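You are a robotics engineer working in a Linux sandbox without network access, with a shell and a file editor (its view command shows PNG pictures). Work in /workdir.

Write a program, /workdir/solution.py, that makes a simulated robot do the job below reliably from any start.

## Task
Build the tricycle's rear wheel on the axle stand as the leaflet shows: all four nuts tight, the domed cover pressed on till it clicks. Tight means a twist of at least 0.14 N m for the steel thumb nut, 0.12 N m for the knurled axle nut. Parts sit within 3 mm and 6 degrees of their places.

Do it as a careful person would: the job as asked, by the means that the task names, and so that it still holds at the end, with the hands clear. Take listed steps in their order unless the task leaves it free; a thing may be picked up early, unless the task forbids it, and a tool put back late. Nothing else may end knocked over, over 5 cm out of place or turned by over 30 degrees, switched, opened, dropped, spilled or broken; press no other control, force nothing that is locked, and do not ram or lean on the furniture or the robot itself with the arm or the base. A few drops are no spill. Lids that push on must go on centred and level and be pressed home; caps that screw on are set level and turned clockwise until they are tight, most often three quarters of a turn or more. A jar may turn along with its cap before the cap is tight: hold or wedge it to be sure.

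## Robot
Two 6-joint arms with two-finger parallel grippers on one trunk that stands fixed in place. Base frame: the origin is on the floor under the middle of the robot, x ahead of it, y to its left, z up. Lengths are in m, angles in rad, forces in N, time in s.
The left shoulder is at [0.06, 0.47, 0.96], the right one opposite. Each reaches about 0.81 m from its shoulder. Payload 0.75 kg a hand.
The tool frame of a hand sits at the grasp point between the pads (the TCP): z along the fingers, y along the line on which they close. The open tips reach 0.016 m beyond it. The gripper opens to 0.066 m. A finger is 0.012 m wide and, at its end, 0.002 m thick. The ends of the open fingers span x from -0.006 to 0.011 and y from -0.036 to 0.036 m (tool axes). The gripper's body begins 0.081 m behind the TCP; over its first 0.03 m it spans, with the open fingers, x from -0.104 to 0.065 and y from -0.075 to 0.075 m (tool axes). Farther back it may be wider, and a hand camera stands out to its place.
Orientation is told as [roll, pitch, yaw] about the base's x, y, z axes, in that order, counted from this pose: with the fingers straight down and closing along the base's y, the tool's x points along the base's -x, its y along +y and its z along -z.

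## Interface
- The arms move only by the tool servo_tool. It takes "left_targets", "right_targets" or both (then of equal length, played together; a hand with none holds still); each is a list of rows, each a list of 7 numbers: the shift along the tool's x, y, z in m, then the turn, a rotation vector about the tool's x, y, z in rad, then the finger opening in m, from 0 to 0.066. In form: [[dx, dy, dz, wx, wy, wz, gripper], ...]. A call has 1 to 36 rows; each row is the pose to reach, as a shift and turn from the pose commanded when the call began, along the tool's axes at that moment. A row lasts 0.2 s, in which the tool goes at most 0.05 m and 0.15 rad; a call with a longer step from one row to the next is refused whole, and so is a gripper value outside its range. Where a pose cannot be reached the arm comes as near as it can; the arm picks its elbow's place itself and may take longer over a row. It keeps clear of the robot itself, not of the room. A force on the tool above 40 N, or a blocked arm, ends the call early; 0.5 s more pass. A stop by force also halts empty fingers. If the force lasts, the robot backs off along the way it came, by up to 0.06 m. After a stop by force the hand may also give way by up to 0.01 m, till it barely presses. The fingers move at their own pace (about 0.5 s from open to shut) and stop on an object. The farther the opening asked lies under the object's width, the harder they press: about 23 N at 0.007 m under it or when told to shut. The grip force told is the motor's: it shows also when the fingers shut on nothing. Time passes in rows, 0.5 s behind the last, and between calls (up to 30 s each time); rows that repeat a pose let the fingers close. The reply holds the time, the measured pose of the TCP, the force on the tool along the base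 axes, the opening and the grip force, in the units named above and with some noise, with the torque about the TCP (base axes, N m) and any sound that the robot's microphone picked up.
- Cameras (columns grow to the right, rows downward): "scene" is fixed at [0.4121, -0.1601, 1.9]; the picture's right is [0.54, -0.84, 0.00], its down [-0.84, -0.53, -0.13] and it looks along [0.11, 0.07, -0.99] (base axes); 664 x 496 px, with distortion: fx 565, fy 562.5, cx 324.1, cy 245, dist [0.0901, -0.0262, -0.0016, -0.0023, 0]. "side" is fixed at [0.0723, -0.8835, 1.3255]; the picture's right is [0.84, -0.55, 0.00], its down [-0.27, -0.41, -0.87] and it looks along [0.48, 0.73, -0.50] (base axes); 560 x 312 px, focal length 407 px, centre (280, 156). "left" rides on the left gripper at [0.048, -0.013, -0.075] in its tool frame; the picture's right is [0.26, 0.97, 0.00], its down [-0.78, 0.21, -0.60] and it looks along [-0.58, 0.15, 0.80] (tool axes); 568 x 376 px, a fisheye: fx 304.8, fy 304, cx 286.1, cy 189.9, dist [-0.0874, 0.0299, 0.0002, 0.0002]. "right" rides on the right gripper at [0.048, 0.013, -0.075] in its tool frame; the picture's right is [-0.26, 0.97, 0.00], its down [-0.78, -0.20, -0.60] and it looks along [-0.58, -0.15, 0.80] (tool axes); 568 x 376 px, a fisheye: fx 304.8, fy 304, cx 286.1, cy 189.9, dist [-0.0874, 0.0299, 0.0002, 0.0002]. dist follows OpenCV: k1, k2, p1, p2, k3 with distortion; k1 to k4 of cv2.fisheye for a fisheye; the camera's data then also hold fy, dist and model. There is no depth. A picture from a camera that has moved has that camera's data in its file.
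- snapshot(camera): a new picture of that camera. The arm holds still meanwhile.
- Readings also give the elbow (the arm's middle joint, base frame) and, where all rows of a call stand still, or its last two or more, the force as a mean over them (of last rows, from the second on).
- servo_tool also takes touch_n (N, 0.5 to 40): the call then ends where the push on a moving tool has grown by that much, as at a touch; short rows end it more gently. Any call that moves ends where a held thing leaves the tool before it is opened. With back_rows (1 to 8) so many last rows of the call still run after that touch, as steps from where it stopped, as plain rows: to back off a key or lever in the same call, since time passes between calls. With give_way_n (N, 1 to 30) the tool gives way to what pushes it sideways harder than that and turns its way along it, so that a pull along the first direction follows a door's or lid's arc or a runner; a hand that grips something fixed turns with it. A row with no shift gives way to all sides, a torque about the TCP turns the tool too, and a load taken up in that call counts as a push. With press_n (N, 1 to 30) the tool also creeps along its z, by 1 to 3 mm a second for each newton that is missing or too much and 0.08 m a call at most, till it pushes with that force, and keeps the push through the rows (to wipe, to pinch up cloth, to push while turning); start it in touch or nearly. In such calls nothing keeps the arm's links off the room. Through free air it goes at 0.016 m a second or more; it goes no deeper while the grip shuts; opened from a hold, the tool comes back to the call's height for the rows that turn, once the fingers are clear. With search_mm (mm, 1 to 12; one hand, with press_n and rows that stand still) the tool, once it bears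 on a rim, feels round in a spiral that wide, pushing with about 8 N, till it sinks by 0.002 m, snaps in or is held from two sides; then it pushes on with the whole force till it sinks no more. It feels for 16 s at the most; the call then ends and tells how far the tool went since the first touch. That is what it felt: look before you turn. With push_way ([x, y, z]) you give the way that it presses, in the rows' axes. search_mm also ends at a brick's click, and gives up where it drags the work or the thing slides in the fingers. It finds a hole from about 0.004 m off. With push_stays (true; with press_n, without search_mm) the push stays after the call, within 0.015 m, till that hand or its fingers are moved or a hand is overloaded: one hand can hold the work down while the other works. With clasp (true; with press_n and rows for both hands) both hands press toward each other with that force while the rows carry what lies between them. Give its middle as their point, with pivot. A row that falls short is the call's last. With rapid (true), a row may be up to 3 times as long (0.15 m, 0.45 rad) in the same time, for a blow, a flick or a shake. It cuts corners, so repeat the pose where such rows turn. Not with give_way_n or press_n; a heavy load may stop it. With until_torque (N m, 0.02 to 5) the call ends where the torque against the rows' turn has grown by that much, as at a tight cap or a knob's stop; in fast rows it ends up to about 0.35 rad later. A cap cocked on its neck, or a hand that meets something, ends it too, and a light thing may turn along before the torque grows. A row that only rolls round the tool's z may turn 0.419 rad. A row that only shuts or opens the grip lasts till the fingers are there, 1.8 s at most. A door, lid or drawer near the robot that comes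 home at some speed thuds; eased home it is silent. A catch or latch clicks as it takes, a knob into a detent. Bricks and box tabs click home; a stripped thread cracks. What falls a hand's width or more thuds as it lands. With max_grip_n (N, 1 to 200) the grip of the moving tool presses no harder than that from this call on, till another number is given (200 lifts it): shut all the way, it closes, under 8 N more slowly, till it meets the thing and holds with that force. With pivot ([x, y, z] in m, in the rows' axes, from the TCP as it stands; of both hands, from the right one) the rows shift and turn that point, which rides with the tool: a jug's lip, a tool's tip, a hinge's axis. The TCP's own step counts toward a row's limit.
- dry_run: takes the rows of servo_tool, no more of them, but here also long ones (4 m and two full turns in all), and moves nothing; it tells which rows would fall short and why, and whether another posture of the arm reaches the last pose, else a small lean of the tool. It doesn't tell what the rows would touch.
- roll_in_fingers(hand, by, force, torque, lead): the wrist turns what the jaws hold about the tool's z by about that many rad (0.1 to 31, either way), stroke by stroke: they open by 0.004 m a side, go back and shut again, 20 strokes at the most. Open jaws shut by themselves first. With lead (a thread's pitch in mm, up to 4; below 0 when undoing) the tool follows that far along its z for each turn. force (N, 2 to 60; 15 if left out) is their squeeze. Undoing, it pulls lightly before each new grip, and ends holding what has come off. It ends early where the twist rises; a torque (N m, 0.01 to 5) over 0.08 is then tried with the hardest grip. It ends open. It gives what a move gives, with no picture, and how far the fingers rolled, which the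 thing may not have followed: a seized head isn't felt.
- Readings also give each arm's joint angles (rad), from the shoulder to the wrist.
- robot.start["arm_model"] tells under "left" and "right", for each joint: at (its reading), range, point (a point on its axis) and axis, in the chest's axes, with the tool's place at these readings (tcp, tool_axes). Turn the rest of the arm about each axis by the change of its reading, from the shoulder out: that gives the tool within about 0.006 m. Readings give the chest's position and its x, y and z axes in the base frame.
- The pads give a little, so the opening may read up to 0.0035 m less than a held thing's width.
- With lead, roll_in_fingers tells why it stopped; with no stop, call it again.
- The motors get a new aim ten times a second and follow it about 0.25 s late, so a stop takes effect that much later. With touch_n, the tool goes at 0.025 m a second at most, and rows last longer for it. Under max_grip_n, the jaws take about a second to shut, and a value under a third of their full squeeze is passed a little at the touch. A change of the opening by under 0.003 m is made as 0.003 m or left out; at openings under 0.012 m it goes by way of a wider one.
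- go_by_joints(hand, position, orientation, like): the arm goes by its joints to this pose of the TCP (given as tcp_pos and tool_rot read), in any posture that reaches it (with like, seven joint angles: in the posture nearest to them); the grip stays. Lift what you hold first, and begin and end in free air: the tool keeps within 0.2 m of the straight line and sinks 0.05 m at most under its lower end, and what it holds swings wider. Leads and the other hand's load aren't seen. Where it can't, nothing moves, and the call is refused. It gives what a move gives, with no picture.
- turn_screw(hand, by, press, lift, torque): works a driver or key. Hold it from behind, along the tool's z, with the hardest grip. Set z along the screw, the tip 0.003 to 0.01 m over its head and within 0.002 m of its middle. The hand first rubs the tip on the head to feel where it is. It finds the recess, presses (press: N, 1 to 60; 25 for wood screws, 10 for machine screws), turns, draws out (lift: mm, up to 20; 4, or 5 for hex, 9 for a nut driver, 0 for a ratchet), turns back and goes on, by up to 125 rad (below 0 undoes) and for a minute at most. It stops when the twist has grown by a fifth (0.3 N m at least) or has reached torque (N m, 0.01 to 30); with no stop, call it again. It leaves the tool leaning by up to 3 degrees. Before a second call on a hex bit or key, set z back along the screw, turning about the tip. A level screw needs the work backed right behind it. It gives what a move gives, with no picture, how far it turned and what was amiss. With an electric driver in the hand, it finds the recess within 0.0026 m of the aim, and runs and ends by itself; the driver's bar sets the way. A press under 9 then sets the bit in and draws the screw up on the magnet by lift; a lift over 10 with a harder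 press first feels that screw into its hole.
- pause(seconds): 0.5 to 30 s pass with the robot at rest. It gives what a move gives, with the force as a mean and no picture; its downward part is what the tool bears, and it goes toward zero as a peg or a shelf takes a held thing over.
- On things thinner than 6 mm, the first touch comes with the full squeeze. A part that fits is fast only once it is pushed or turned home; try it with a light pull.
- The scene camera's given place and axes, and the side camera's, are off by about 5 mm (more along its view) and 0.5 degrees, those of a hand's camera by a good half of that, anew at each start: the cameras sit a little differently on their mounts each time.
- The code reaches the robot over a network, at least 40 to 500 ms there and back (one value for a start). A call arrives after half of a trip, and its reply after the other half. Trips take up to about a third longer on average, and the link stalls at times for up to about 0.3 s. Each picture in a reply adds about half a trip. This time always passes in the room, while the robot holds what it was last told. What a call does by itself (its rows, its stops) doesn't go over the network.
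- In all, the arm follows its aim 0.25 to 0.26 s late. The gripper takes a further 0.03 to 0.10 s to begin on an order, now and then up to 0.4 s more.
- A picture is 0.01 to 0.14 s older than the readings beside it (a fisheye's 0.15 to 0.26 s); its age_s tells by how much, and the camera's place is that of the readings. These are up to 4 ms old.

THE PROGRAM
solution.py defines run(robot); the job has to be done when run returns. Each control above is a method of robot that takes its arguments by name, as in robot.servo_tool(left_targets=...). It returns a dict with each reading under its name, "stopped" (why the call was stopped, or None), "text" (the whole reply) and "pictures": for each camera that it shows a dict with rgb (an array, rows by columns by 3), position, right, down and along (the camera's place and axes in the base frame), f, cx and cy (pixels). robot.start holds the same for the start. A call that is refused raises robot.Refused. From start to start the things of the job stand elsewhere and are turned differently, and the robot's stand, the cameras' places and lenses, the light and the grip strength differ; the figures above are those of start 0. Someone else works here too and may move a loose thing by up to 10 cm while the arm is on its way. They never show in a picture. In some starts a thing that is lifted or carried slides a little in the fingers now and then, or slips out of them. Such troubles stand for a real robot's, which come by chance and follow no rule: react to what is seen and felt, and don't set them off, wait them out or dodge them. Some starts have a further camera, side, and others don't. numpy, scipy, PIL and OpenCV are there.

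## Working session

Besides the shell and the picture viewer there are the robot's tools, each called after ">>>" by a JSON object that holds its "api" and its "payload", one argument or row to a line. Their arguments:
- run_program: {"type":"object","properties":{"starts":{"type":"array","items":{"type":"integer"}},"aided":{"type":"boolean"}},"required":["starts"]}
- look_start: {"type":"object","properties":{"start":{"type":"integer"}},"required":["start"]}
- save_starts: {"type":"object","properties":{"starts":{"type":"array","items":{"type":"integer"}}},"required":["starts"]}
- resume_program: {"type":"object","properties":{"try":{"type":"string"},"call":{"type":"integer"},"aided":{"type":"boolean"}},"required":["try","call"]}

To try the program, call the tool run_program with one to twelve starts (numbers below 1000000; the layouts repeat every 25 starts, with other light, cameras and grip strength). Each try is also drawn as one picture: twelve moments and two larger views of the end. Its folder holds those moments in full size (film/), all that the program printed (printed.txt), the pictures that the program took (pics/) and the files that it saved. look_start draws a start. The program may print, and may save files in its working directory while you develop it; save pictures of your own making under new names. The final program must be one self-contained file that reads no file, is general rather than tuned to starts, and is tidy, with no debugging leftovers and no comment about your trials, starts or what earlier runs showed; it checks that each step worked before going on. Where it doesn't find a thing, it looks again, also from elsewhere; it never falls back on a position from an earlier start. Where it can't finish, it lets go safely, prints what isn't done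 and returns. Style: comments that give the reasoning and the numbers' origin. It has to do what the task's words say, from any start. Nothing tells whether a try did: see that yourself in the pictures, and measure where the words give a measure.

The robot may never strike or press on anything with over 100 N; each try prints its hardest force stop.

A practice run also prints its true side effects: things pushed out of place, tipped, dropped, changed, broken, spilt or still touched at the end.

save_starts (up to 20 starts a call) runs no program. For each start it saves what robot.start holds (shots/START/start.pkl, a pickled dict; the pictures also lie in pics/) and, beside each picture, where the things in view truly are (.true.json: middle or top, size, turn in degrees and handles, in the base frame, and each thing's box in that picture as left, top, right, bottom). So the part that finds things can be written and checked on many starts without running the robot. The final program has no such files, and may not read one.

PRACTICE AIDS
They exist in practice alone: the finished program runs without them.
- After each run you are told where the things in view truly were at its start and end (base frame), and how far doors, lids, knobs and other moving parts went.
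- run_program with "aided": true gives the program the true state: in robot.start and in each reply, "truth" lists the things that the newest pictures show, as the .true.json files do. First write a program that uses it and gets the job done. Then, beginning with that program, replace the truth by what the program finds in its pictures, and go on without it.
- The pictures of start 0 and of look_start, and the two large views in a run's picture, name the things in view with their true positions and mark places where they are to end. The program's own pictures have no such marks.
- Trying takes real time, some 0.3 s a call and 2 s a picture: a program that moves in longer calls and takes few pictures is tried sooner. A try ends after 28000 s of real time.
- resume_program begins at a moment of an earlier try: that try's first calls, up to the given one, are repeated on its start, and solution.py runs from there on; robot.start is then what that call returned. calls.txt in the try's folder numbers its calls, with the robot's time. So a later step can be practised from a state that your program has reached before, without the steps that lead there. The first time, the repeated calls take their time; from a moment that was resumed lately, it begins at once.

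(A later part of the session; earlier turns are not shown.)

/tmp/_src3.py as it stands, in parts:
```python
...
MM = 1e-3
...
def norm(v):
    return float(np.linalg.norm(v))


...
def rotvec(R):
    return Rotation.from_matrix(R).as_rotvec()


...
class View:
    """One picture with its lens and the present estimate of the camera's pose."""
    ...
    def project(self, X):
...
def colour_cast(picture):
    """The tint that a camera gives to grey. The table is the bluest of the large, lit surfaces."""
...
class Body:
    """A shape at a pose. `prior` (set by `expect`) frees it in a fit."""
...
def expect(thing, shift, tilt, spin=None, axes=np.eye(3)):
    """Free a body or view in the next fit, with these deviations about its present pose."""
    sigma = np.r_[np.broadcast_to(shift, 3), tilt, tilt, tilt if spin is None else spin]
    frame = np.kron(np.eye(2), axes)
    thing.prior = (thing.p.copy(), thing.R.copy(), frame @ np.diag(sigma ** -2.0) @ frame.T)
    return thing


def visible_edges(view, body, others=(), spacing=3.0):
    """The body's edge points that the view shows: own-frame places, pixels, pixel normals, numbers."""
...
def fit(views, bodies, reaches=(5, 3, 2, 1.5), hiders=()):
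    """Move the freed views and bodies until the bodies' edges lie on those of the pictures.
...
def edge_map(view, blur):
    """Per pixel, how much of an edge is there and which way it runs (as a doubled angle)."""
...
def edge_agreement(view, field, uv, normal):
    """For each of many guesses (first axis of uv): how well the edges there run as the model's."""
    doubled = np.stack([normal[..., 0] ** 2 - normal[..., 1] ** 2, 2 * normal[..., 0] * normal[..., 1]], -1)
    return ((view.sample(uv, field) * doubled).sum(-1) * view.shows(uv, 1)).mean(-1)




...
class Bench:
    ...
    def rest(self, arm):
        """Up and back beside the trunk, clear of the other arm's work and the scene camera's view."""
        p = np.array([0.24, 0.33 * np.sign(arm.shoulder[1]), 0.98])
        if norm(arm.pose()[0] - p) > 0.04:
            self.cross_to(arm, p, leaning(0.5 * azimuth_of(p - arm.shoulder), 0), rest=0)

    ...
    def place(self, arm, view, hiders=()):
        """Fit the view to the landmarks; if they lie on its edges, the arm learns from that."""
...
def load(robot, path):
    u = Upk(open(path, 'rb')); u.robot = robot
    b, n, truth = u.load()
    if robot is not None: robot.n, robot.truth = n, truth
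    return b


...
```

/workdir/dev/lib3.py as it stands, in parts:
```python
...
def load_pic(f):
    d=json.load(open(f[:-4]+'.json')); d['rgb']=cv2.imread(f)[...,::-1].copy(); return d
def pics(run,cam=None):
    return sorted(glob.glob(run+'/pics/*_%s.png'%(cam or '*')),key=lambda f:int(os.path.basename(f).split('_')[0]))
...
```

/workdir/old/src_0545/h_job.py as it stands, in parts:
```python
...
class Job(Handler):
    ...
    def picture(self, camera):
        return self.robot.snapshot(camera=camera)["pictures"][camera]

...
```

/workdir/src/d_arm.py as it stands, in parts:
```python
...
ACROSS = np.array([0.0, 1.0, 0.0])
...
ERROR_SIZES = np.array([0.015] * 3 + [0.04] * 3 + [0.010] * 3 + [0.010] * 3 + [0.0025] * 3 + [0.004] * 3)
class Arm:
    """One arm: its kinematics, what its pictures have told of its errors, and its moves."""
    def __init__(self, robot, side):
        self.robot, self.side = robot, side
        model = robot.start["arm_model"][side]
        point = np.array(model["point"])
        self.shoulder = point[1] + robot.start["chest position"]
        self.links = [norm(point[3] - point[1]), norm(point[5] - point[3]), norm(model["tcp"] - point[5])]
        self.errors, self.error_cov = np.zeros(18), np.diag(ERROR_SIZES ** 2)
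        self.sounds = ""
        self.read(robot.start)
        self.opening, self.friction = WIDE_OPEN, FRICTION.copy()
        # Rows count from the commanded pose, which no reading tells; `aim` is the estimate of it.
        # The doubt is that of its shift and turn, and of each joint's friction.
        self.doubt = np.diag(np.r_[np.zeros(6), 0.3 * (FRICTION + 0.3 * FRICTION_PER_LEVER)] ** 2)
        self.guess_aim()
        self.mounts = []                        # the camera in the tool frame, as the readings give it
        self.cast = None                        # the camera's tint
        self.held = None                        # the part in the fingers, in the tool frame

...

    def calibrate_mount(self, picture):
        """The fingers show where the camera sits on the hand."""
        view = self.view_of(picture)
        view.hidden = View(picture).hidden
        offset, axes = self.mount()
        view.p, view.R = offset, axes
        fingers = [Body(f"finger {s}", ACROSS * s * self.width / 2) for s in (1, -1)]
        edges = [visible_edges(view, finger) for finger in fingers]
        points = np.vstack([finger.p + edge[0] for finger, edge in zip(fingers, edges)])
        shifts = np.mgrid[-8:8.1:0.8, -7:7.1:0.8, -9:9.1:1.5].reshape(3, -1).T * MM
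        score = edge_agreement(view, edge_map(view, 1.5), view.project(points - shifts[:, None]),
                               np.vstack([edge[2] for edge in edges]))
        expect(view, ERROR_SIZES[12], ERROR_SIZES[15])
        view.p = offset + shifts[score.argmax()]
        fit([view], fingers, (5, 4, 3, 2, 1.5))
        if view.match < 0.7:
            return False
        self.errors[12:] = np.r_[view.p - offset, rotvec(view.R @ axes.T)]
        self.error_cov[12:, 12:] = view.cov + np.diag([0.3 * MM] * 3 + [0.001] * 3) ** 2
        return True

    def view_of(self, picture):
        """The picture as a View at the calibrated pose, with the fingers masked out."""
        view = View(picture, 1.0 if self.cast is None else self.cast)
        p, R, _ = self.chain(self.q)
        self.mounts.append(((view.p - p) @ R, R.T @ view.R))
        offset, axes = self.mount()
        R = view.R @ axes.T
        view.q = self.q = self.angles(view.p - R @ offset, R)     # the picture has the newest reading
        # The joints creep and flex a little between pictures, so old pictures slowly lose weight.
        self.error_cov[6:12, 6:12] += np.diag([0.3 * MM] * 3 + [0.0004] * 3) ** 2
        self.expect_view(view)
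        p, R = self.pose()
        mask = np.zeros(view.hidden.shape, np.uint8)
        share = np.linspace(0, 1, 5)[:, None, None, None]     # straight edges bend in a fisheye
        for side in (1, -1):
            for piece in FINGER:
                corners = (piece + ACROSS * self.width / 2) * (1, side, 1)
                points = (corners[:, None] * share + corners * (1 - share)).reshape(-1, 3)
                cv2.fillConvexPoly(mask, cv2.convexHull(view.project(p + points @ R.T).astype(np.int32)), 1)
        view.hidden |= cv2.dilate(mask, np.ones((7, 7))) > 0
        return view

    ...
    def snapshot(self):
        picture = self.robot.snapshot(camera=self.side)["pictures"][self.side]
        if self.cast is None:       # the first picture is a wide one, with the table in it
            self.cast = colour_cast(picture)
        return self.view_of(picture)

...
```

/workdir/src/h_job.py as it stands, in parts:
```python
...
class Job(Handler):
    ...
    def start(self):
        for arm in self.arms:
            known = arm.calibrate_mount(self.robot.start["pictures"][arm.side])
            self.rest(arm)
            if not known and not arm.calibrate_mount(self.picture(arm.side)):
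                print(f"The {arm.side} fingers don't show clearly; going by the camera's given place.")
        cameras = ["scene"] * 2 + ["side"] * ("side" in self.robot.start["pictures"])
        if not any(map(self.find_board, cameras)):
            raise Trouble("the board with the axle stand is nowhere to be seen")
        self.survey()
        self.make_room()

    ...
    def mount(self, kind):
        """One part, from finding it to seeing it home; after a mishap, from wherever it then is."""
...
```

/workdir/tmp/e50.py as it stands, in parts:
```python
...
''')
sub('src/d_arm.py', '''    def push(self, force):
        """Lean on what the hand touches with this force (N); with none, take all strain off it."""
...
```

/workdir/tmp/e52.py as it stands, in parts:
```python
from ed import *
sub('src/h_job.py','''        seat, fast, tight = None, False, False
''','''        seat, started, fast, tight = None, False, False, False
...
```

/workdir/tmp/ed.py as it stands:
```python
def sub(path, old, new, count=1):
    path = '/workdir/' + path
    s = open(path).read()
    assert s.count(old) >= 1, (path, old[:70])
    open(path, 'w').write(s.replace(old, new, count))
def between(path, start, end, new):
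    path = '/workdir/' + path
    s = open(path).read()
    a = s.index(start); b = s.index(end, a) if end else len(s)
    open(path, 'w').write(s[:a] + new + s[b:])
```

```bash
cd /workdir; cat src/a_math.py src/b_fit.py src/c_shapes.py
```

```text
import contextlib
import copy
import itertools

import cv2
import numpy as np
from scipy.ndimage import distance_transform_edt
from scipy.spatial.transform import Rotation

MM = 1e-3
DEG = np.pi / 180
UP = np.array([0.0, 0.0, 1.0])
FINGERS_DOWN = np.diag([-1.0, 1.0, -1.0])   # tool axes at roll = pitch = yaw = 0


# ----------------------------------------------------------------- small maths

def norm(v):
    return float(np.linalg.norm(v))


def unit(v):
    return v / (np.linalg.norm(v, axis=-1, keepdims=True) + 1e-12)


def cross(a, b):
    return a[..., [1, 2, 0]] * b[..., [2, 0, 1]] - a[..., [2, 0, 1]] * b[..., [1, 2, 0]]


def skew(w):
    return np.array([[0, -w[2], w[1]], [w[2], 0, -w[0]], [-w[1], w[0], 0.0]])


def turn(w):
    """Rotation matrix of a rotation vector."""
    angle, K = norm(w), skew(w)
    if angle < 1e-9:
        return np.eye(3) + K
    return np.eye(3) + np.sin(angle) / angle * K + (1 - np.cos(angle)) / angle ** 2 * K @ K


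def rotvec(R):
    return Rotation.from_matrix(R).as_rotvec()


def swing(a, b):
    """Smallest rotation that takes direction a to direction b."""
    axis = cross(a, b)
    if norm(axis) < 1e-9:
        axis = 1e-9 * cross(a, np.array([0.6, 0.8, 0.0]))
    return turn(axis / norm(axis) * np.arctan2(norm(axis), a @ b))


def wrap(angle, period=2 * np.pi):
    return (angle + period / 2) % period - period / 2


def heading(azimuth):
    return np.array([np.cos(azimuth), np.sin(azimuth), 0.0])


def azimuth_of(v):
    return float(np.arctan2(v[1], v[0]))


def bearing(R):
    """The azimuth that a hand faces."""
    return azimuth_of(cross(R[:, 1], UP))


def leaning(azimuth, lean):
    """Tool axes with the fingers leant from straight down towards `azimuth`; they close level."""
    return turn(UP * azimuth) @ turn(np.array([0, -lean, 0.0])) @ FINGERS_DOWN


# ------------------------------------------------------- pictures and edge fits

class View:
    """One picture with its lens and the present estimate of the camera's pose."""

    def __init__(self, picture, cast=1.0):
        self.rgb = (np.asarray(picture["rgb"]) / cast).astype(np.float32)
        self.smooth = cv2.GaussianBlur(self.rgb, (0, 0), 0.6)
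        self.height, self.width = self.rgb.shape[:2]
        self.focal = np.array([picture["f"], picture.get("fy", picture["f"])], float)
        self.centre = np.array([picture["cx"], picture["cy"]], float) - 0.5
        self.dist = np.array(picture.get("dist", np.zeros(5)), float)
        self.fisheye = picture.get("model") == "fisheye"
        axes = np.array([picture["right"], picture["down"], picture["along"]], float).T
        self.R = Rotation.from_matrix(axes).as_matrix()
        self.p = np.array(picture["position"], float)
        self.hidden = np.zeros((self.height, self.width), bool)   # pixels that show the robot
        if self.fisheye:
            # The lens's image circle ends near the corners; beyond it all is black.
            v, u = np.mgrid[:self.height, :self.width]
            self.hidden = np.hypot(u - self.centre[0], v - self.centre[1]) > 0.98 * self.focal[0]
        self.prior = self.field = None

    def edges(self):
        if self.field is None:
            self.field = edge_map(self, 1.0)
        return self.field

    def project(self, X):
        x, y, z = np.moveaxis((X - self.p) @ self.R, -1, 0)
        k = self.dist
        if self.fisheye:
            r = np.hypot(x, y) + 1e-12
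            a = np.arctan2(r, z)
            s = a * a
            gain = a * (1 + s * (k[0] + s * (k[1] + s * (k[2] + s * k[3])))) / r
            return np.stack([x * gain, y * gain], -1) * self.focal + self.centre
        z = np.maximum(z, 1e-3)
        x, y = x / z, y / z
        s = np.minimum(x * x + y * y, 1.5)
        gain = 1 + s * (k[0] + s * (k[1] + s * k[4]))
        return np.stack([x * gain + 2 * k[2] * x * y + k[3] * (s + 2 * x * x),
                         y * gain + k[2] * (s + 2 * y * y) + 2 * k[3] * x * y], -1) * self.focal + self.centre

    def rays(self, uv):
        """Unit directions, in the world, of the pixels uv."""
        K = np.array([[self.focal[0], 0, self.centre[0]], [0, self.focal[1], self.centre[1]], [0, 0, 1]])
        undistort = cv2.fisheye.undistortPoints if self.fisheye else cv2.undistortPoints
        xy = undistort(np.asarray(uv, float).reshape(-1, 1, 2), K, self.dist).reshape(-1, 2)
        return unit(np.c_[xy, np.ones(len(xy))]) @ self.R.T

    def shows(self, uv, border=3):
        u, v = np.rint(uv[..., 0]).astype(int), np.rint(uv[..., 1]).astype(int)
        inside = (u >= border) & (u < self.width - border) & (v >= border) & (v < self.height - border)
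        return inside & ~self.hidden[np.clip(v, 0, self.height - 1), np.clip(u, 0, self.width - 1)]

    def sample(self, uv, image=None):
        image = self.smooth if image is None else image
        flat = uv.reshape(-1, 2).astype(np.float32)
        grid = np.resize(flat, (len(flat) // 1024 + 1, 1024, 2))
        out = cv2.remap(image, grid, None, cv2.INTER_LINEAR, borderMode=cv2.BORDER_REPLICATE)
        return out.reshape((-1,) + image.shape[2:])[:len(flat)].reshape(uv.shape[:-1] + image.shape[2:])


def colour_cast(picture):
    """The tint that a camera gives to grey. The table is the bluest of the large, lit surfaces."""
    rgb = cv2.resize(np.asarray(picture["rgb"]), (64, 48), interpolation=cv2.INTER_AREA).reshape(-1, 3) + 1.0
    rgb = rgb[(rgb.min(1) > 60) & (rgb.max(1) < 235)]
    warmth = rgb[:, 0] / rgb[:, 2]
    low, high = np.percentile(warmth, (8, 25))
    grey = np.median(rgb[(warmth >= low) & (warmth <= high)], 0)
    return grey / grey.mean()


class Shape:
    """A part's form in its own frame (mm in, m stored): solids that hide, and edges that show.

    tubes: (x, y, inner radius, outer radius, bottom, top); boxes: (low corner, high corner);
    rings: (x, y, radius, height), round edges; walls: (x, y, radius, bottom, top), cylinders whose
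    two outlines show; lines: (from, to), straight edges; bends: (radius of the fillet's middle,
    its height, fillet radius, +1 above or -1 below), rounded outer shoulders.
    """

    def __init__(self, tubes=(), boxes=(), rings=(), walls=(), lines=(), bends=()):
        self.tubes = np.array(tubes, float).reshape(-1, 6) * MM
        self.boxes = np.array(boxes, float).reshape(-1, 2, 3) * MM
        self.rings = np.array(rings, float).reshape(-1, 4) * MM
        self.walls = np.array(walls, float).reshape(-1, 5) * MM
        self.lines = np.array(lines, float).reshape(-1, 2, 3) * MM
        self.bends = np.array(bends, float).reshape(-1, 4) * MM

    def joined(self, other, place, central, names=("tubes", "rings", "walls")):
        """This shape with what of another one, upright at `place`, is centred on the z axis, or is not."""
        x, y, z = place
        shifts = {"tubes": (x, y, 0, 0, z, z), "rings": (x, y, 0, z), "walls": (x, y, 0, z, z)}
        both = copy.copy(self)
        for name in names:
            rows = getattr(other, name) + shifts[name]
            rows = rows[(np.hypot(rows[:, 0], rows[:, 1]) < 1 * MM) == central]
            setattr(both, name, np.vstack([getattr(self, name), rows]))
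        return both

    def outline(self, eye, step):
        """Edge points seen from `eye`, `step` radians apart: places, tangents, the edge's number."""
        points, tangents = [], []

        def straight(a, b):
            n = int(np.clip(norm(b - a) / (step * norm((a + b) / 2 - eye)), 2, 120))
            points.append(a + np.outer((np.arange(n) + 0.5) / n, b - a))
            tangents.append(np.tile(unit(b - a), (n, 1)))

        def spokes(centre, r):
            n = int(np.clip(2 * np.pi * r / (step * norm(centre - eye)), 10, 200))
            a = np.arange(n) * 2 * np.pi / n
            return np.c_[np.cos(a), np.sin(a), 0 * a]

        for x, y, r, z in self.rings:
            out = spokes(np.array([x, y, z]), r)
            points.append((x, y, z) + r * out)
            tangents.append(cross(UP, out))
        for x, y, r, z0, z1 in self.walls:
            to_eye = eye[:2] - (x, y)
            half = np.arccos(min(r / (norm(to_eye) + 1e-9), 1.0))
            for side in (1, -1):
                foot = np.array([x, y, 0]) + r * heading(azimuth_of(to_eye) + side * half)
                straight(*(foot + UP * z for z in (z0, z1)[::side]))
        for a, b in self.lines:
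            straight(a, b)
        for r, z, fillet, side in self.bends:
            out = spokes(UP * z, r + fillet)
            sight = eye - (r * out + UP * z)
            facing = unit(np.outer((sight * out).sum(1), -UP) + sight[:, 2:] * out) * np.sign(sight[:, 2:])
            keep = facing[:, 2] * side >= 0     # where the fillet's surface turns away from the eye
            points.append((r * out + UP * z + fillet * facing)[keep])
            tangents.append(cross(facing, unit(sight))[keep])
        number = np.concatenate([np.full(len(p), i) for i, p in enumerate(points)])
        return np.vstack(points), np.vstack(tangents), number

    def blocks(self, X, eye, slack=0.15 * MM):
        """Which sight lines from the points X to `eye` pass through a solid."""
        d = eye - X
        d[np.abs(d) < 1e-9] = 1e-9
        hit = np.zeros(len(X), bool)
        if len(self.tubes):
            x, y, inner, outer, z0, z1 = (c[:, None] for c in self.tubes.T)
            ox, oy = X[:, 0] - x, X[:, 1] - y
            a, b, c = d[:, 0] ** 2 + d[:, 1] ** 2, ox * d[:, 0] + oy * d[:, 1], ox * ox + oy * oy
            root = np.sqrt(np.maximum(b * b - a * (c - (outer - slack) ** 2), 0))
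            ta, tb = (z0 + slack - X[:, 2]) / d[:, 2], (z1 - slack - X[:, 2]) / d[:, 2]
            t0 = np.maximum(np.maximum(np.minimum(ta, tb), (-b - root) / a), 0)
            t1 = np.minimum(np.minimum(np.maximum(ta, tb), (-b + root) / a), 1)
            widest = np.maximum(a * t0 * t0 + 2 * b * t0 + c, a * t1 * t1 + 2 * b * t1 + c)
            hit |= ((t1 > t0) & (widest > (inner + slack) ** 2)).any(0)
        for low, high in self.boxes:
            ta, tb = (low + slack - X) / d, (high - slack - X) / d
            hit |= np.minimum(np.maximum(ta, tb).min(1), 1) > np.maximum(np.minimum(ta, tb).max(1), 0)
        return hit

    def distance(self, X):
        """From the points X to the nearest solid; 0 inside."""
        gaps = [np.linalg.norm(np.maximum(np.maximum(low - X, X - high), 0), axis=1) for low, high in self.boxes]
        for x, y, inner, outer, z0, z1 in self.tubes:
            r = np.hypot(X[:, 0] - x, X[:, 1] - y)
            gaps.append(np.hypot(r - np.clip(r, inner, outer), X[:, 2] - np.clip(X[:, 2], z0, z1)))
        return np.min(gaps, 0)


class Body:
    """A shape at a pose. `prior` (set by `expect`) frees it in a fit."""

    def __init__(self, kind, p, R=None):
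        self.kind, self.shape = kind, SHAPES.get(kind) or Shape()
        self.p = np.array(p, float)
        self.R = np.eye(3) if R is None else np.array(R)
        self.prior, self.resting, self.merit, self.match, self.seen = None, False, 0.0, 1.0, 0
        self.views = []     # the pictures that last showed it from close by

    def copy(self):
        return copy.copy(self)

    def within(self, p, R):
        """This body as seen from the frame at p, R."""
        return Body(self.kind, (self.p - p) @ R, R.T @ self.R)

    def borne_by(self, p, R):
        """Where this body is when the frame that it is given in is at p, R."""
        return Body(self.kind, p + R @ self.p, R @ self.R)

    @property
    def middle(self):
        return self.p + self.axis * HEIGHT[self.kind] / 2

    @property
    def axis(self):
        return self.R[:, 2]

    @property
    def tilt(self):
        return float(np.arccos(np.clip(self.R[2, 2], -1, 1)))


def expect(thing, shift, tilt, spin=None, axes=np.eye(3)):
    """Free a body or view in the next fit, with these deviations about its present pose."""
    sigma = np.r_[np.broadcast_to(shift, 3), tilt, tilt, tilt if spin is None else spin]
    frame = np.kron(np.eye(2), axes)
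    thing.prior = (thing.p.copy(), thing.R.copy(), frame @ np.diag(sigma ** -2.0) @ frame.T)
    return thing


def visible_edges(view, body, others=(), spacing=3.0):
    """The body's edge points that the view shows: own-frame places, pixels, pixel normals, numbers."""
    local, tangent, number = body.shape.outline((view.p - body.p) @ body.R, spacing / view.focal[0])
    X = body.p + local @ body.R.T
    uv = view.project(X)
    keep = np.flatnonzero(view.shows(uv) & ((X - view.p) @ view.R[:, 2] > 0.01))
    for other in [body] + [o for o in others if o is not body]:
        keep = keep[~other.shape.blocks((X[keep] - other.p) @ other.R, (view.p - other.p) @ other.R)]
    along = unit(view.project(X[keep] + 1e-4 * tangent[keep] @ body.R.T) - uv[keep])
    return local[keep], uv[keep], along[:, ::-1] * (1, -1), number[keep]


def find_edges(view, uv, normal, reach):
    """Along each normal, the offset (px) of the best colour edge within `reach`, and its strength."""
    s = np.arange(-reach - 1.5, reach + 1.51, 0.5)
    line = uv[:, None] + s[None, :, None] * normal[:, None]
    along = (normal[:, ::-1] * (1, -1))[:, None]
    colour = sum(view.sample(line + k * along) for k in (-1.2, 0, 1.2)) / 3
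    step = np.linalg.norm(colour[:, 4:] - colour[:, :-4], axis=2) / 2
    # Dark parts have weak edges in absolute terms, so steps count relative to the brightness.
    step /= np.sqrt(colour[:, 2:-2].mean(2) / 100 + 0.25)
    s, middle = s[3:-3], step[:, 1:-1]
    peak = (middle >= step[:, :-2]) & (middle > step[:, 2:]) & view.shows(line[:, 3:-3], 1)
    merit = np.where(peak, middle / (middle + EDGE_STEP), 0) * np.exp(-0.5 * (s / (0.8 * reach)) ** 2)
    i, row = merit.argmax(1), np.arange(len(uv))
    a, b, c = step[row, i], step[row, i + 1], step[row, i + 2]
    offset = s[i] + 0.25 * np.clip((a - c) / np.minimum(a - 2 * b + c, -1e-6), -1, 1)
    return offset, np.where(merit[row, i] > 0, b * b / (b * b + EDGE_STEP ** 2), 0)


EDGE_STEP = 7.0     # colour change per pixel that counts as half an edge; grain gives about 2
EDGE_SIGMA = 0.8    # px; neighbours err together, so more than the scatter of about 0.3 px


def fit(views, bodies, reaches=(5, 3, 2, 1.5), hiders=()):
    """Move the freed views and bodies until the bodies' edges lie on those of the pictures.

    Each gets `match` (share of the visible outline that lies on an edge), `all_round` (the same
    for the edges of the worst direction) and `seen` (how many points that is of). Each freed thing
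    gets `cov`, its 6 x 6 covariance (shift, turn).
    """
    free = [t for t in list(views) + list(bodies) if t.prior is not None]
    slot = {id(t): slice(6 * i, 6 * i + 6) for i, t in enumerate(free)}
    for reach in reaches:
        groups = []
        for view in views:
            for body in bodies:
                local, uv, normal, _ = visible_edges(view, body, list(bodies) + list(hiders))
                if len(uv):
                    offset, strength = find_edges(view, uv, normal, reach)
                    groups.append((view, body, local, uv + normal * offset[:, None], normal, strength))
        for _ in range(3):
            H, g = np.zeros((6 * len(free),) * 2), np.zeros(6 * len(free))
            for t in free:
                p, R, information = t.prior
                H[slot[id(t)], slot[id(t)]] = information
                g[slot[id(t)]] = information @ np.r_[p - t.p, rotvec(R @ t.R.T)]
            for t in list(views) + list(bodies):
                t.tally = np.zeros((2, 2, 2))
            for view, body, local, target, normal, strength in groups:
                X = body.p + local @ body.R.T
                uv = view.project(X + 1e-5 * np.vstack([np.zeros(3), np.eye(3)])[:, None])
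                miss = ((target - uv[0]) * normal).sum(1)
                grad = ((uv[1:] - uv[0]) * normal).sum(2).T / 1e-5
                J = np.zeros((len(X), len(g)))
                for t, sign in ((body, 1), (view, -1)):
                    if t.prior is not None:
                        J[:, slot[id(t)]] = sign * np.c_[grad, cross(X - t.p, grad)]
                    t.tally += [normal.T * (strength / (1 + (miss / 0.9) ** 4)) @ normal, normal.T @ normal]
                weight = strength / (1 + (miss / (0.3 * reach)) ** 2) ** 2 / EDGE_SIGMA ** 2
                H += J.T @ (J * weight[:, None])
                g += J.T @ (weight * miss)
            if not free:
                break
            change = np.linalg.solve(H, g)
            for t in free:
                t.p = t.p + change[slot[id(t)]][:3]
                t.R = turn(change[slot[id(t)]][3:]) @ t.R
    for t in list(views) + list(bodies):
        found, drawn = t.tally
        t.seen = round(np.trace(drawn))
        t.match = np.trace(found) / max(t.seen, 1)
        t.all_round = np.linalg.eigvals(np.linalg.solve(drawn + np.eye(2), found)).real.min()
    covariance = np.linalg.inv(H)
    for t in free:
        t.cov, t.prior = covariance[slot[id(t)], slot[id(t)]], None


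def edge_map(view, blur):
    """Per pixel, how much of an edge is there and which way it runs (as a doubled angle)."""
    gx, gy = (cv2.Sobel(view.smooth, cv2.CV_32F, *order, scale=1 / 8) for order in ((1, 0), (0, 1)))
    xx, yy, xy = (gx * gx).sum(2), (gy * gy).sum(2), (gx * gy).sum(2)
    total = xx + yy + EDGE_STEP ** 2 * (view.smooth.mean(2) / 100 + 0.25)
    field = np.dstack([xx - yy, 2 * xy]) / total[..., None]
    field[view.hidden] = 0
    return cv2.GaussianBlur(field, (0, 0), blur)


def edge_agreement(view, field, uv, normal):
    """For each of many guesses (first axis of uv): how well the edges there run as the model's."""
    doubled = np.stack([normal[..., 0] ** 2 - normal[..., 1] ** 2, 2 * normal[..., 0] * normal[..., 1]], -1)
    return ((view.sample(uv, field) * doubled).sum(-1) * view.shows(uv, 1)).mean(-1)



# ------------------------------------------------------------------- the parts
# Sizes in mm, measured from close pictures of the parts. Each frame has its origin in the middle
# of the part's underside and z along its axis, the way up that the leaflet shows.

def rim(middle, x, y, z):
    corners = [(middle + x, y, z), (middle - x, y, z), (middle - x, -y, z), (middle + x, -y, z)]
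    return list(zip(corners, corners[1:] + corners[:1]))


def sleeve(bore, radius, height, chamfer):
    low, high = chamfer, height - chamfer
    return Shape(tubes=[(0, 0, bore, radius, low, high)], walls=[(0, 0, radius, low, high)],
                 rings=[(0, 0, r, z) for r in (bore, radius) for z in (low, high)])


def stand(x):
    return dict(boxes=[((x - 49.6, -64.8, 0), (x + 49.6, 64.8, 14.6))],
                lines=rim(x, 49.6, 64.8, 14.6) + rim(x, 50, 65, 0),
                tubes=[(x, 0, 0, 13.1, 14, 23.4), (x, 0, 0, 4.8, 22, 81), (x, 0, 0, 2.9, 80, 92.8)],
                rings=[(x, 0, 13.1, 22.6), (x, 0, 2.9, 92.8)], walls=[(x, 0, 4.8, 24, 80), (x, 0, 3.9, 83, 91)])


STUD_CIRCLE = 44.1 * MM
STUDS = [STUD_CIRCLE / MM * heading(a * DEG)[:2] for a in (0, 120, 240)]
# In the board's frame: the place of the axle, and that of the bare one of the board's two pegs.
AXLE, PEG = np.array([(40, 0, 0), (-110, 290, 0)]) * MM
BOARD = dict(boxes=[((-159.6, -390, -8.5), (159.6, 390, 0))], lines=rim(0, 159.6, 390, 0) + rim(0, 160, 390, -8.5))
SHAPES = {
    "board": Shape(**BOARD),
    "stand": Shape(**stand(0)),
    "fixture": Shape(**{name: BOARD.get(name, []) + rows for name, rows in stand(AXLE[0] / MM).items()}),
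    "pegs": Shape(tubes=[(0, 0, 0, 4.2, 0, 13), (0, -60, 0, 4.2, 0, 13)], rings=[(0, 0, 4.2, 13)],
                  walls=[(0, 0, 4.2, 0, 13)]),
    "collar": sleeve(4.9, 10.7, 12, 0.6),
    "studded disc": Shape(
        tubes=[(0, 0, 5, 73.1, 0, 1.3), (0, 0, 5, 65.6, 0, 12), (0, 0, 7, 10.8, 12, 31.4)]
        + [(*s, 0, 1.7, 12, 27.8) for s in STUDS],
        rings=[(0, 0, 73.1, 1.3), (0, 0, 65.6, 12), (0, 0, 10.8, 31.4), (0, 0, 7, 31.4)],
        walls=[(0, 0, 10.8, 13, 31)] + [(*s, 1.8, 13, 27) for s in STUDS]),
    "tyre": Shape(tubes=[(0, 0, 67, 77, 0.9, 20.8), (0, 0, 67, 84, 7, 14)],
                  rings=[(0, 0, 66.6, 20.8), (0, 0, 67, 0.9)],
                  bends=[(79.2, 14.1, 6.7, 1), (79.2, 7, 6.7, -1)]),
    "drilled disc": Shape(
        tubes=[(0, 0, 63.1, 73.2, 12, 13.5), (0, 0, 63.1, 65.6, 0, 12), (0, 0, 11.3, 65.6, 0, 2.7),
               (0, 0, 11.3, 16.1, 0, 15.7)],
        rings=[(0, 0, 73.2, 13.2), (0, 0, 63.1, 13.5), (0, 0, 16.1, 15.7), (0, 0, 11.3, 15.7)]
        + [(*s, 3.3, 2.7) for s in STUDS]),
    "thumb nut": Shape(
        tubes=[(0, 0, 2.3, 9.9, 11, 18), (0, 0, 2.3, 9.3, 9.2, 20), (0, 0, 2.3, 7, 0, 9.2)],
        rings=[(0, 0, 9.3, 20), (0, 0, 2.3, 20), (0, 0, 9.3, 9.2), (0, 0, 7, 0), (0, 0, 2.3, 0)],
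        walls=[(0, 0, 9.9, 11, 18), (0, 0, 7, 0, 9.2)]),
    "bush": Shape(tubes=[(0, 0, 4.9, 13, 10, 18), (0, 0, 4.9, 6.8, 0, 10)],
                  rings=[(0, 0, 13, 18), (0, 0, 4.9, 18), (0, 0, 13, 10), (0, 0, 6.8, 0), (0, 0, 4.9, 0)],
                  walls=[(0, 0, 13, 10, 18), (0, 0, 6.8, 0, 10)]),
    "washer": sleeve(5.55, 19.6, 5.1, 0),
    "axle nut": sleeve(3.7, 10.4, 12, 0.1),
    "cover": Shape(tubes=[(0, 0, 0, 19, 0, 13.8), (0, 0, 0, 14, 13, 19)], walls=[(0, 0, 19, 0, 13.8)],
                   rings=[(0, 0, 19, 0), (0, 0, 19, 13.8)], bends=[(10.4, 12.9, 8.2, 1)]),
    # A finger's three clearest edges, in the tool frame, from the face that grips.
    **{f"finger {s}": Shape(lines=[((7.5, 0, 16.3), (-1, 0, 16.3)),
                                   ((-1.8, 0.25 * s, 14), (-19.5, 5.15 * s, -35)),
                                   ((9, 3.25 * s, 14), (17, 19.7 * s, -25))]) for s in (1, -1)},
}
RADIUS = {"collar": 10.7, "studded disc": 73.1, "tyre": 86, "drilled disc": 73.2, "thumb nut": 10,
          "bush": 13, "washer": 19.6, "axle nut": 10.6, "cover": 19}
HEIGHT = {"collar": 12, "studded disc": 32, "tyre": 21.5, "drilled disc": 16, "thumb nut": 20,
          "bush": 18, "washer": 5, "axle nut": 12, "cover": 21}
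RADIUS, HEIGHT = ({kind: size * MM for kind, size in table.items()} for table in (RADIUS, HEIGHT))
BOARD_HALF, BOARD_THICKNESS = np.array([160, 390]) * MM, 8.5 * MM
PEG_SHOULDER = 8 * MM       # the washer waits on a peg, this far above the board

# The corners of one finger's two convex pieces, blade and root: tool x, y from the gripping face, z.
FINGER = [np.array(piece) * MM for piece in (
    [(8.5, 0, 16.3), (-1, 0, 16.3), (8.5, 2.3, 16.3), (-1, 2.3, 16.3),
     (19.8, 5.4, -38.6), (19.8, 25.4, -38.6), (-20.8, 5.4, -38.6), (-16, 22, -38.6)],
    [(x, y, z) for x, z in ((20, -38.6), (25, -42), (27.5, -50), (25, -58), (19, -62), (19, -80), (-24, -80),
                            (-24, -46), (-20.8, -38.6)) for y in (5.4 - 0.105 * (z + 38.6), 29)])]
# The gripper's body: its rail, the camera's side and the block opposite (spans from the data sheet).
PALM = np.array([(x, y, z) for z in (-81, -111) for x, half in ((-104, 30), (-65, 30), (-25, 75), (25, 75), (65, 30))
                 for y in np.linspace(-half, half, 7)]
                + [(x, y, -70) for x in (40, 58) for y in (-26, -13, 0, 13, 26)]) * MM


def hand_points(opening):
    """Points all over the fingers and the gripper's body, in the tool frame."""
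    blade, root = FINGER
    share = np.linspace(0, 1, 9)[:, None, None]
    finger = np.vstack([(blade[:4] * (1 - share) + blade[[4, 6, 5, 7]] * share).reshape(-1, 3), root])
    finger = finger + ACROSS * opening / 2
    return np.vstack([finger, finger * (1, -1, 1), PALM])
```

```bash
cd /workdir; cat tmp/ed.py; echo ------; cat tmp/mc3.py; echo ------; cat tmp/mc2.py; echo -----; cat src/e_find.py; cat dev/lib3.py
```

```text
def sub(path, old, new, count=1):
    path = '/workdir/' + path
    s = open(path).read()
    assert s.count(old) >= 1, (path, old[:70])
    open(path, 'w').write(s.replace(old, new, count))
def between(path, start, end, new):
    path = '/workdir/' + path
    s = open(path).read()
    a = s.index(start); b = s.index(end, a) if end else len(s)
    open(path, 'w').write(s[:a] + new + s[b:])
------
import sys,re; sys.path.insert(0,'/workdir/dev')
from lib3 import *
from scipy.ndimage import maximum_filter
def hyps(self,picture):
    view = View(picture)
    offset, axes = self.mount(); view.p, view.R = offset, axes
    fingers = [Body(f"finger {s}", ACROSS * s * self.width / 2) for s in (1, -1)]
    edges = [visible_edges(view, finger) for finger in fingers]
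    points = np.vstack([finger.p + edge[0] for finger, edge in zip(fingers, edges)])
    G=np.mgrid[-8:8.1:0.8, -7:7.1:0.8, -9:9.1:1.5]; shifts = G.reshape(3, -1).T * MM
    score = edge_agreement(view, edge_map(view, 1.5), view.project(points - shifts[:, None]), np.vstack([edge[2] for edge in edges]))
    s3=score.reshape(G.shape[1:]); pk=np.flatnonzero((s3>=maximum_filter(s3,3)).ravel()); pk=pk[np.argsort(-score[pk])][:5]
    out=[]
    for i in pk:
        view.p, view.R = offset, axes; expect(view, ERROR_SIZES[12], ERROR_SIZES[15]); view.p = offset + shifts[i]
        fit([view], fingers, (5, 4, 3, 2, 1.5))
        e=(view.p-offset)/MM
        if all(norm(e-o[2])>1 for o in out): out.append((score[i],view.match,e))
    return out
D=[];M=[]
for run in sorted(glob.glob('/workdir/runs/03[79]_*')+glob.glob('/workdir/runs/04[12]_*')):
    S=pickle.load(open(run+'/start.pkl','rb')); R=type('R',(),dict(start=S))
    if S['t']>0.5: continue
    for side in ('left','right'):
        a=Arm(R,side); a.view_of(S['pictures'][side]); h0=hyps(a,S['pictures'][side])
        P=[f for f in pics(run,side) if not os.path.basename(f).startswith('000')]
        h1=hyps(a,load_pic(P[0]))
        b0,b1=(max(h,key=lambda o:o[1]) for h in (h0,h1)); D.append(b1[2]-b0[2]); M.append((b0[1],b1[1],h1[0][0]-h1[1][0]))
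        if norm(D[-1])>1 or b1[1]<0.93 or b1 is not h1[0]: print(run[-3:],side,os.path.basename(P[0]),'START',' | '.join('s%.2f m%.2f %s'%o for o in h0[:2]),'SURVEY',' | '.join('s%.2f m%.2f %s'%o for o in h1[:2]))
np.set_printoptions(precision=2); print(len(D),np.median(D,0),np.percentile(np.abs(D),90,axis=0)); print(np.percentile(M,(0,5,50),axis=0))
------
import sys,re; sys.path.insert(0,'/workdir/dev')
from lib3 import *
from scipy.ndimage import maximum_filter
seen={}
for f in sorted(glob.glob('/workdir/runs/*/start.pkl')+glob.glob('/workdir/shots/*/start.pkl')):
    k=int(re.search(r'(\d+)/start.pkl',f)[1])
    if k in seen: continue
    S=pickle.load(open(f,'rb'))
    if S.get('t',0)>0.5: continue
    seen[k]=f
pickle.dump(seen,open('/workdir/tmp/starts.pkl','wb'))
print(len(seen)); allv=[]
for k,f in sorted(seen.items()):
    S=pickle.load(open(f,'rb')); R=type('R',(),dict(start=S))
    for side in ('left','right'):
        self=Arm(R,side); picture=S['pictures'][side]
        view = self.view_of(picture); view.hidden = View(picture).hidden
        offset, axes = self.mount(); view.p, view.R = offset, axes
        fingers = [Body(f"finger {s}", ACROSS * s * self.width / 2) for s in (1, -1)]
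        edges = [visible_edges(view, finger) for finger in fingers]
        points = np.vstack([finger.p + edge[0] for finger, edge in zip(fingers, edges)])
        G=np.mgrid[-8:8.1:0.8, -7:7.1:0.8, -9:9.1:1.5]; shifts = G.reshape(3, -1).T * MM
        score = edge_agreement(view, edge_map(view, 1.5), view.project(points - shifts[:, None]), np.vstack([edge[2] for edge in edges]))
        s3=score.reshape(G.shape[1:]); pk=np.flatnonzero((s3>=maximum_filter(s3,3)).ravel()); pk=pk[np.argsort(-score[pk])][:6]
        out=[]
        for i in pk:
            view.p, view.R = offset, axes; expect(view, ERROR_SIZES[12], ERROR_SIZES[15]); view.p = offset + shifts[i]
            fit([view], fingers, (5, 4, 3, 2, 1.5))
            e=(view.p-offset)/MM
            if all(norm(e-o[2])>1 for o in out): out.append((score[i],view.match,e,[x.match for x in fingers]))
        allv.append(out[0][2])
        b=max(out,key=lambda o:o[1])
        if out[0][1]<0.88 or b is not out[0] or (len(out)>1 and sorted(o[1] for o in out)[-2]>b[1]-0.1):
            print(k,side,' | '.join('s%.2f m%.2f %s'%o[:3] for o in out[:3]))
print(np.std(allv,0),np.mean(allv,0),np.abs(allv).max(0))
-----


# ------------------------------------------------------ finding things in pictures

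BIG = ("studded disc", "tyre", "drilled disc")
SMALL = ("collar", "thumb nut", "bush", "washer", "axle nut", "cover")
COUNT = {"thumb nut": 3}    # one of each other part
EITHER_WAY_UP = ("collar", "washer", "axle nut", "tyre")


def top_view(view, image, origin, half, pitch):
    """`image` laid on the level plane through the body `origin`: values, places, where it is seen."""
    x, y = np.meshgrid(*(np.arange(-h, h, pitch) for h in half), indexing="ij")
    places = origin.p + np.dstack([x, y, 0 * x]) @ origin.R.T
    uv = view.project(places)
    seen = view.shows(uv, 1) & ((places - view.p) @ view.R[:, 2] > 0.02)
    return view.sample(uv, image), places, seen


def peaks(score, apart, least, most):
    """Indices of the highest local maxima."""
    rows, columns = np.nonzero((score >= cv2.dilate(score, np.ones((apart, apart)))) & (score > least))
    order = np.argsort(-score[rows, columns])[:most]
    return rows[order], columns[order]


def has_colour(kind, rgb):
    """From 0 to 1, how much each pixel has that thing's colour. Ratios stand any light."""
    r, g, b = np.moveaxis(rgb + 1, -1, 0)
    if kind == "board":
        value = np.minimum(((r - b) / (r + b) - 0.1) / 0.08, (1.5 - r / g) / 0.1) * (r > 0.7 * np.median(r))
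    elif kind == "tyre":
        value = (0.85 * np.median(r) - np.maximum(r, g)) / (0.2 * np.median(r))
    else:
        value = (r / g - 1.4) / 0.2
    return np.clip(value, 0, 1).astype(np.float32)


def colour_places(view, kind, origin, half, yaw=0.0):
    """The likeliest places of a large thing: its colour within its outline and not around it."""
    pitch = 5 * MM
    colour, places, seen = top_view(view, has_colour(kind, view.smooth), origin, half, pitch)
    x, y = np.mgrid[-90:91, -90:91] * pitch
    if kind == "board":
        x, y = np.abs(x * np.cos(yaw) + y * np.sin(yaw)), np.abs(y * np.cos(yaw) - x * np.sin(yaw))
        inside, outside = (x < 0.16) & (y < 0.39), (x < 0.2) & (y < 0.43)
    else:
        radius, r = RADIUS[kind], np.hypot(x, y)[66:-66, 66:-66]
        inside, outside = (r < radius) & (r > (0.066 if kind == "tyre" else 0)), r < radius + 0.03
    kernel = inside / inside.sum() - (outside & ~inside) / (outside & ~inside).sum()
    score = cv2.filter2D((colour - 0.5) * seen, -1, kernel.astype(np.float32), borderType=cv2.BORDER_CONSTANT)
    best = peaks(score, 11, 0.12, 4)
    return list(zip(score[best], places[best]))


def align_by_wood(view, board, things):
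    """Bring a view that is off by degrees to where it shows wood just where the bare board is."""
    pitch, half = 4 * MM, np.array([0.2, 0.44])
    x, y = np.meshgrid(*(np.arange(-h, h, pitch) for h in half))
    bare = ((np.abs(x) < 0.16) & (np.abs(y) < 0.39)).ravel()
    X = board.p + np.c_[x.ravel(), y.ravel(), 0 * x.ravel()] @ board.R.T
    for body in things:
        bare &= ~body.shape.blocks((X - body.p) @ body.R, (view.p - body.p) @ body.R)
    plan = cv2.GaussianBlur(bare.reshape(x.shape).astype(np.float32), (0, 0), 1)
    uv = np.mgrid[4:view.width:9, 4:view.height:9].reshape(2, -1).T.astype(float)
    uv = uv[view.shows(uv)]
    wood, rays = has_colour("board", view.sample(uv)) - 0.5, view.rays(uv)
    mean, cov, random = np.zeros(6), 2 * view.cov, np.random.default_rng(0)
    for _ in range(12):     # draw poses, keep the best tenth, and draw again about those
        moves = random.multivariate_normal(mean, cov, 300)
        sight = rays @ Rotation.from_rotvec(-moves[:, 3:]).as_matrix() @ board.R
        eye = ((view.p + moves[:, :3] - board.p) @ board.R)[:, None]
        hits = eye[..., :2] + sight[..., :2] * eye[..., 2:] / np.maximum(-sight[..., 2:], 1e-3)
        score = view.sample((hits + half) / pitch, plan) @ wood - 0.1 * (moves @ view.prior[2] * moves).sum(1)
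        best = moves[np.argsort(-score)[:30]]
        mean, cov = best.mean(0), 1.3 * np.cov(best.T) + 0.1 * cov
    view.p, view.R = view.p + mean[:3], turn(mean[3:]) @ view.R


def blobs(view, origin, half):
    """Places that differ in colour from what lies around them, over about a small part's width."""
    rgb, places, seen = top_view(view, view.smooth, origin, half, 2 * MM)
    sight = view.p - places
    distance = np.linalg.norm(sight, axis=2)
    seen &= (distance < 0.48) & (sight[..., 2] > 0.35 * distance)
    if not seen.any():
        return []
    rgb = np.clip(rgb, 0, 255).astype(np.uint8)
    nearest = distance_transform_edt(~seen, return_distances=False, return_indices=True)
    rgb = rgb[tuple(nearest)]       # what isn't seen counts as its nearest neighbour that is
    ground = cv2.medianBlur(rgb, 41).astype(np.float32)     # a median keeps the board's edge
    odd = np.minimum(np.linalg.norm(rgb - ground, axis=2) / (ground.mean(2) + 30) / 0.45, 1) * seen
    score = np.zeros(seen.shape, np.float32)
    for width in (4, 7):    # a blob falls off in all directions, a stripe or an edge only in one
        smooth = cv2.GaussianBlur(odd.astype(np.float32), (0, 0), width)
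        xx, yy, xy = (cv2.Sobel(smooth, cv2.CV_32F, *order, scale=width ** 2 / 4) for order in ((2, 0), (0, 2), (1, 1)))
        score = np.maximum(score, (-(xx + yy) / 2 - np.hypot((xx - yy) / 2, xy)) * seen)
    best = peaks(score, 11, 0.11, 20)
    return list(zip(score[best], places[best]))


def shifted_to_edges(view, field, body, radius, pitch, others=()):
    """Slide a guess over the level plane to where the picture's edges agree best; gives its merit."""
    pixel = norm(body.p - view.p) / view.focal[0]
    local, uv, normal, _ = visible_edges(view, body, others, max(3, RADIUS.get(body.kind, 0.1) / pixel / 8))
    if len(uv) < 12:
        return -np.inf
    steps = np.arange(-radius, radius + 1e-9, pitch)
    shifts = np.array([(x, y, 0) for x in steps for y in steps])
    if body.kind in SMALL:      # a small part moves in the picture without changing its form
        uv = uv + (view.project(body.middle + shifts) - view.project(body.middle))[:, None]
    else:
        uv = view.project(body.p + local @ body.R.T + shifts[:, None])
    score = edge_agreement(view, field, uv, normal)
    body.p = body.p + shifts[score.argmax()]
    return score.max() * np.sqrt(len(normal))


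def spun_to_edges(view, disc, others, spins):
    """Turn a disc by that one of `spins` which lays its three studs or holes on the picture's edges."""
    start, scores = disc.R, []
    for spin in spins:
        disc.R = start @ turn(UP * spin)
        local, uv, normal, _ = visible_edges(view, disc, others, 2)
        near = np.abs(np.hypot(local[:, 0], local[:, 1]) - STUD_CIRCLE) < 11 * MM
        agreement = edge_agreement(view, view.edges(), uv[near], normal[near]) if near.any() else 0
        scores.append((agreement - 0.05) * near.sum() * (1 - 0.1 * abs(spin) / spins[-1]))
    if max(scores) > 4:
        start = start @ turn(UP * spins[np.argmax(scores)])
    disc.R = start


def evidence(view, handicap=0.0):
    """After a fit: outline that lies on edges speaks for a pose, beyond the share that does so by chance."""
    return (view.match - 0.25 - handicap) * view.seen


def colour_fits(view, body):
    """Tells apart what has nearly the same outline: the black collar from the brass nut, and so on."""
    angle = np.arange(24) * np.pi / 12
    ring = np.c_[np.cos(angle), np.sin(angle), 0 * angle]

    def colours(X):
        uv = view.project(X)
        return view.sample(uv[view.shows(uv)]) + 1

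    # The upper face shows a part's own colour; the sides of bright metal mirror the wood.
    face = body.middle + body.axis * np.sign(body.axis[2]) * HEIGHT[body.kind] / 2 * (abs(body.axis[2]) > 0.5)
    r = RADIUS[body.kind] * (0.88 if body.kind == "tyre" else 0.7)
    own, around = colours(face + r * ring @ body.R.T), colours(body.middle + 2.4 * r * ring)
    if len(own) < 4 or len(around) < 4:
        return False
    red, green, blue = np.median(own, 0)
    light, yellow = green / np.median(around), (green - blue) / (green + blue)
    if body.kind.endswith("disc"):
        return red > 1.4 * green
    if body.kind in ("collar", "tyre"):
        return light < 0.9 and yellow < 0.22
    if body.kind == "axle nut":
        return red < 1.9 * green and (yellow > 0.09 or green > 235)     # glare bleaches the brass
    if body.kind in ("washer", "cover"):
        middle = colours(face + np.vstack([ring * r * MM for r in (2, 5, 8)]) @ body.R.T)
        if len(middle) and (middle.std(0).max() > 0.1 * middle.mean()) != (body.kind == "washer"):
            return False    # the one has a hole, the other is plain
    return yellow < 0.27 and (light > 0.62 or body.kind in ("thumb nut", "washer"))
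import sys,glob,json,pickle,os,time
sys.path.insert(0,'/workdir/dev')
from plot import *
_src='\n'.join(open(f).read() for f in sorted(glob.glob('/workdir/src/*.py'))+['/workdir/dev/harness.py'])
open('/tmp/_src3.py','w').write(_src)
exec(compile(_src,'/tmp/_src3.py','exec'),globals())
Bench.look=_look
def load_view(f):
    u=Upk(open(f,'rb')); u.robot=None; v,b=u.load()
    v.rgb=v.rgb.astype(np.float32); v.smooth=cv2.GaussianBlur(v.rgb,(0,0),0.6); return v,b
def views_of(run): return sorted(glob.glob(run+'/view_*.pkl'))
def load_pic(f):
    d=json.load(open(f[:-4]+'.json')); d['rgb']=cv2.imread(f)[...,::-1].copy(); return d
def pics(run,cam=None):
    return sorted(glob.glob(run+'/pics/*_%s.png'%(cam or '*')),key=lambda f:int(os.path.basename(f).split('_')[0]))
def start_truth(s):
    d={}
    for f in glob.glob(f'/workdir/shots/{s%25}/pics/*.true.json'):
        for t in json.load(open(f))['things']: d[(t['name'],tuple(t['centre']))]=t
    return list(d.values())
def label(im,text):
    cv2.putText(im,text,(3,14),0,0.5,(0,0,0),3); cv2.putText(im,text,(3,14),0,0.5,(0,255,255),1); return im
Body.seen=0
```

```bash
cd /workdir/tmp; cat > e70.py <<'EOF'
from ed import *
between('src/d_arm.py','    def calibrate_mount(self, picture):','    def view_of(self, picture):','''    def calibrate_mount(self, picture):
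        """The fingers show where the camera sits on the hand. Of all pictures and tries, the best fit counts."""
        view = self.view_of(picture)
        view.hidden = View(picture).hidden
        offset, axes = self.mount()
        view.p, view.R = offset, axes
        fingers = [Body(f"finger {s}", ACROSS * s * self.width / 2) for s in (1, -1)]
        edges = [visible_edges(view, finger) for finger in fingers]
        points = np.vstack([finger.p + edge[0] for finger, edge in zip(fingers, edges)])
        normals, field = np.vstack([edge[2] for edge in edges]), edge_map(view, 1.5)
        # From nearer or farther, the pads' inner edges pass for the fingers' own; so each depth gets its try.
        for depth in np.arange(-12, 12.1, 2):
            shifts = np.mgrid[-8:8.1:0.8, -7:7.1:0.8, depth:depth + 1].reshape(3, -1).T * MM
            view.p, view.R = offset, axes
            score = edge_agreement(view, field, view.project(points - shifts[:, None]), normals)
            expect(view, ERROR_SIZES[12], ERROR_SIZES[15]).p = offset + shifts[score.argmax()]
            fit([view], fingers, (5, 4, 3, 2, 1.5))
            if view.match > self.mount_match:
                self.mount_match = view.match
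                self.errors[12:] = np.r_[view.p - offset, rotvec(view.R @ axes.T)]
                self.error_cov[12:, 12:] = view.cov + np.diag([0.3 * MM] * 3 + [0.001] * 3) ** 2

''')
sub('src/d_arm.py','''        self.cast = None                        # the camera's tint
''','''        self.mount_match = 0.7                  # share of the fingers' outline that a fit of it has to beat
        self.cast = None                        # the camera's tint
''')
sub('src/d_arm.py','''        if self.cast is None:       # the first picture is a wide one, with the table in it
            self.cast = colour_cast(picture)
''','''        if self.cast is None:       # the first picture is a wide one, with the table behind the fingers
            self.cast = colour_cast(picture)
            self.calibrate_mount(picture)
''')
sub('src/h_job.py','''            known = arm.calibrate_mount(self.robot.start["pictures"][arm.side])
            self.rest(arm)
            if not known and not arm.calibrate_mount(self.picture(arm.side)):
                print(f"The {arm.side} fingers don't show clearly; going by the camera's given place.")
''','''            arm.calibrate_mount(self.robot.start["pictures"][arm.side])
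            self.rest(arm)
''')
EOF
python3 e70.py
cat > mc4.py <<'EOF'
import sys,re; sys.path.insert(0,'/workdir/dev')
from lib3 import *
np.set_printoptions(precision=1,suppress=True)
D=[]
for run in sorted(glob.glob('/workdir/runs/03[79]_*')+glob.glob('/workdir/runs/04[012]_*')):
    if not os.path.exists(run+'/start.pkl'): continue
    S=pickle.load(open(run+'/start.pkl','rb')); R=type('R',(),dict(start=S))
    if S['t']>0.5: continue
    for side in ('left','right'):
        t=time.time()
        a=Arm(R,side); a.calibrate_mount(S['pictures'][side]); e0,m0=a.errors[12:15]/MM,a.mount_match
        P=[f for f in pics(run,side) if not os.path.basename(f).startswith('000')]
        if not P: continue
        pic=load_pic(P[0])
        b=Arm(R,side); b.view_of(S['pictures'][side]); b.mounts=b.mounts*1000; b.cast=colour_cast(pic); b.calibrate_mount(pic); e1,m1=b.errors[12:15]/MM,b.mount_match
        D.append(e1-e0)
        if norm(e1-e0)>0.8 or max(m0,m1)<0.93 or run.endswith('140'): print(run[-12:],side,e0,'%.2f'%m0,e1,'%.2f'%m1,'%.1fs'%(time.time()-t))
print(len(D),np.percentile(np.abs(D),(50,90),axis=0))
EOF
timeout 550 python3 mc4.py
```

```text
042_start140 left [-1.8 -0.7  5. ] 0.96 [-1.7 -0.8  4.8] 0.93 0.4s
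042_start140 right [ 0.3  2.5 -0. ] 0.87 [ 0.3  2.6 -0.1] 0.97 0.4s
042_start147 left [-3.1  0.1  9.2] 0.80 [-3. -0.  9.] 0.89 0.4s
96 [[0.1 0.1 0.1]
 [0.1 0.2 0.2]]
```

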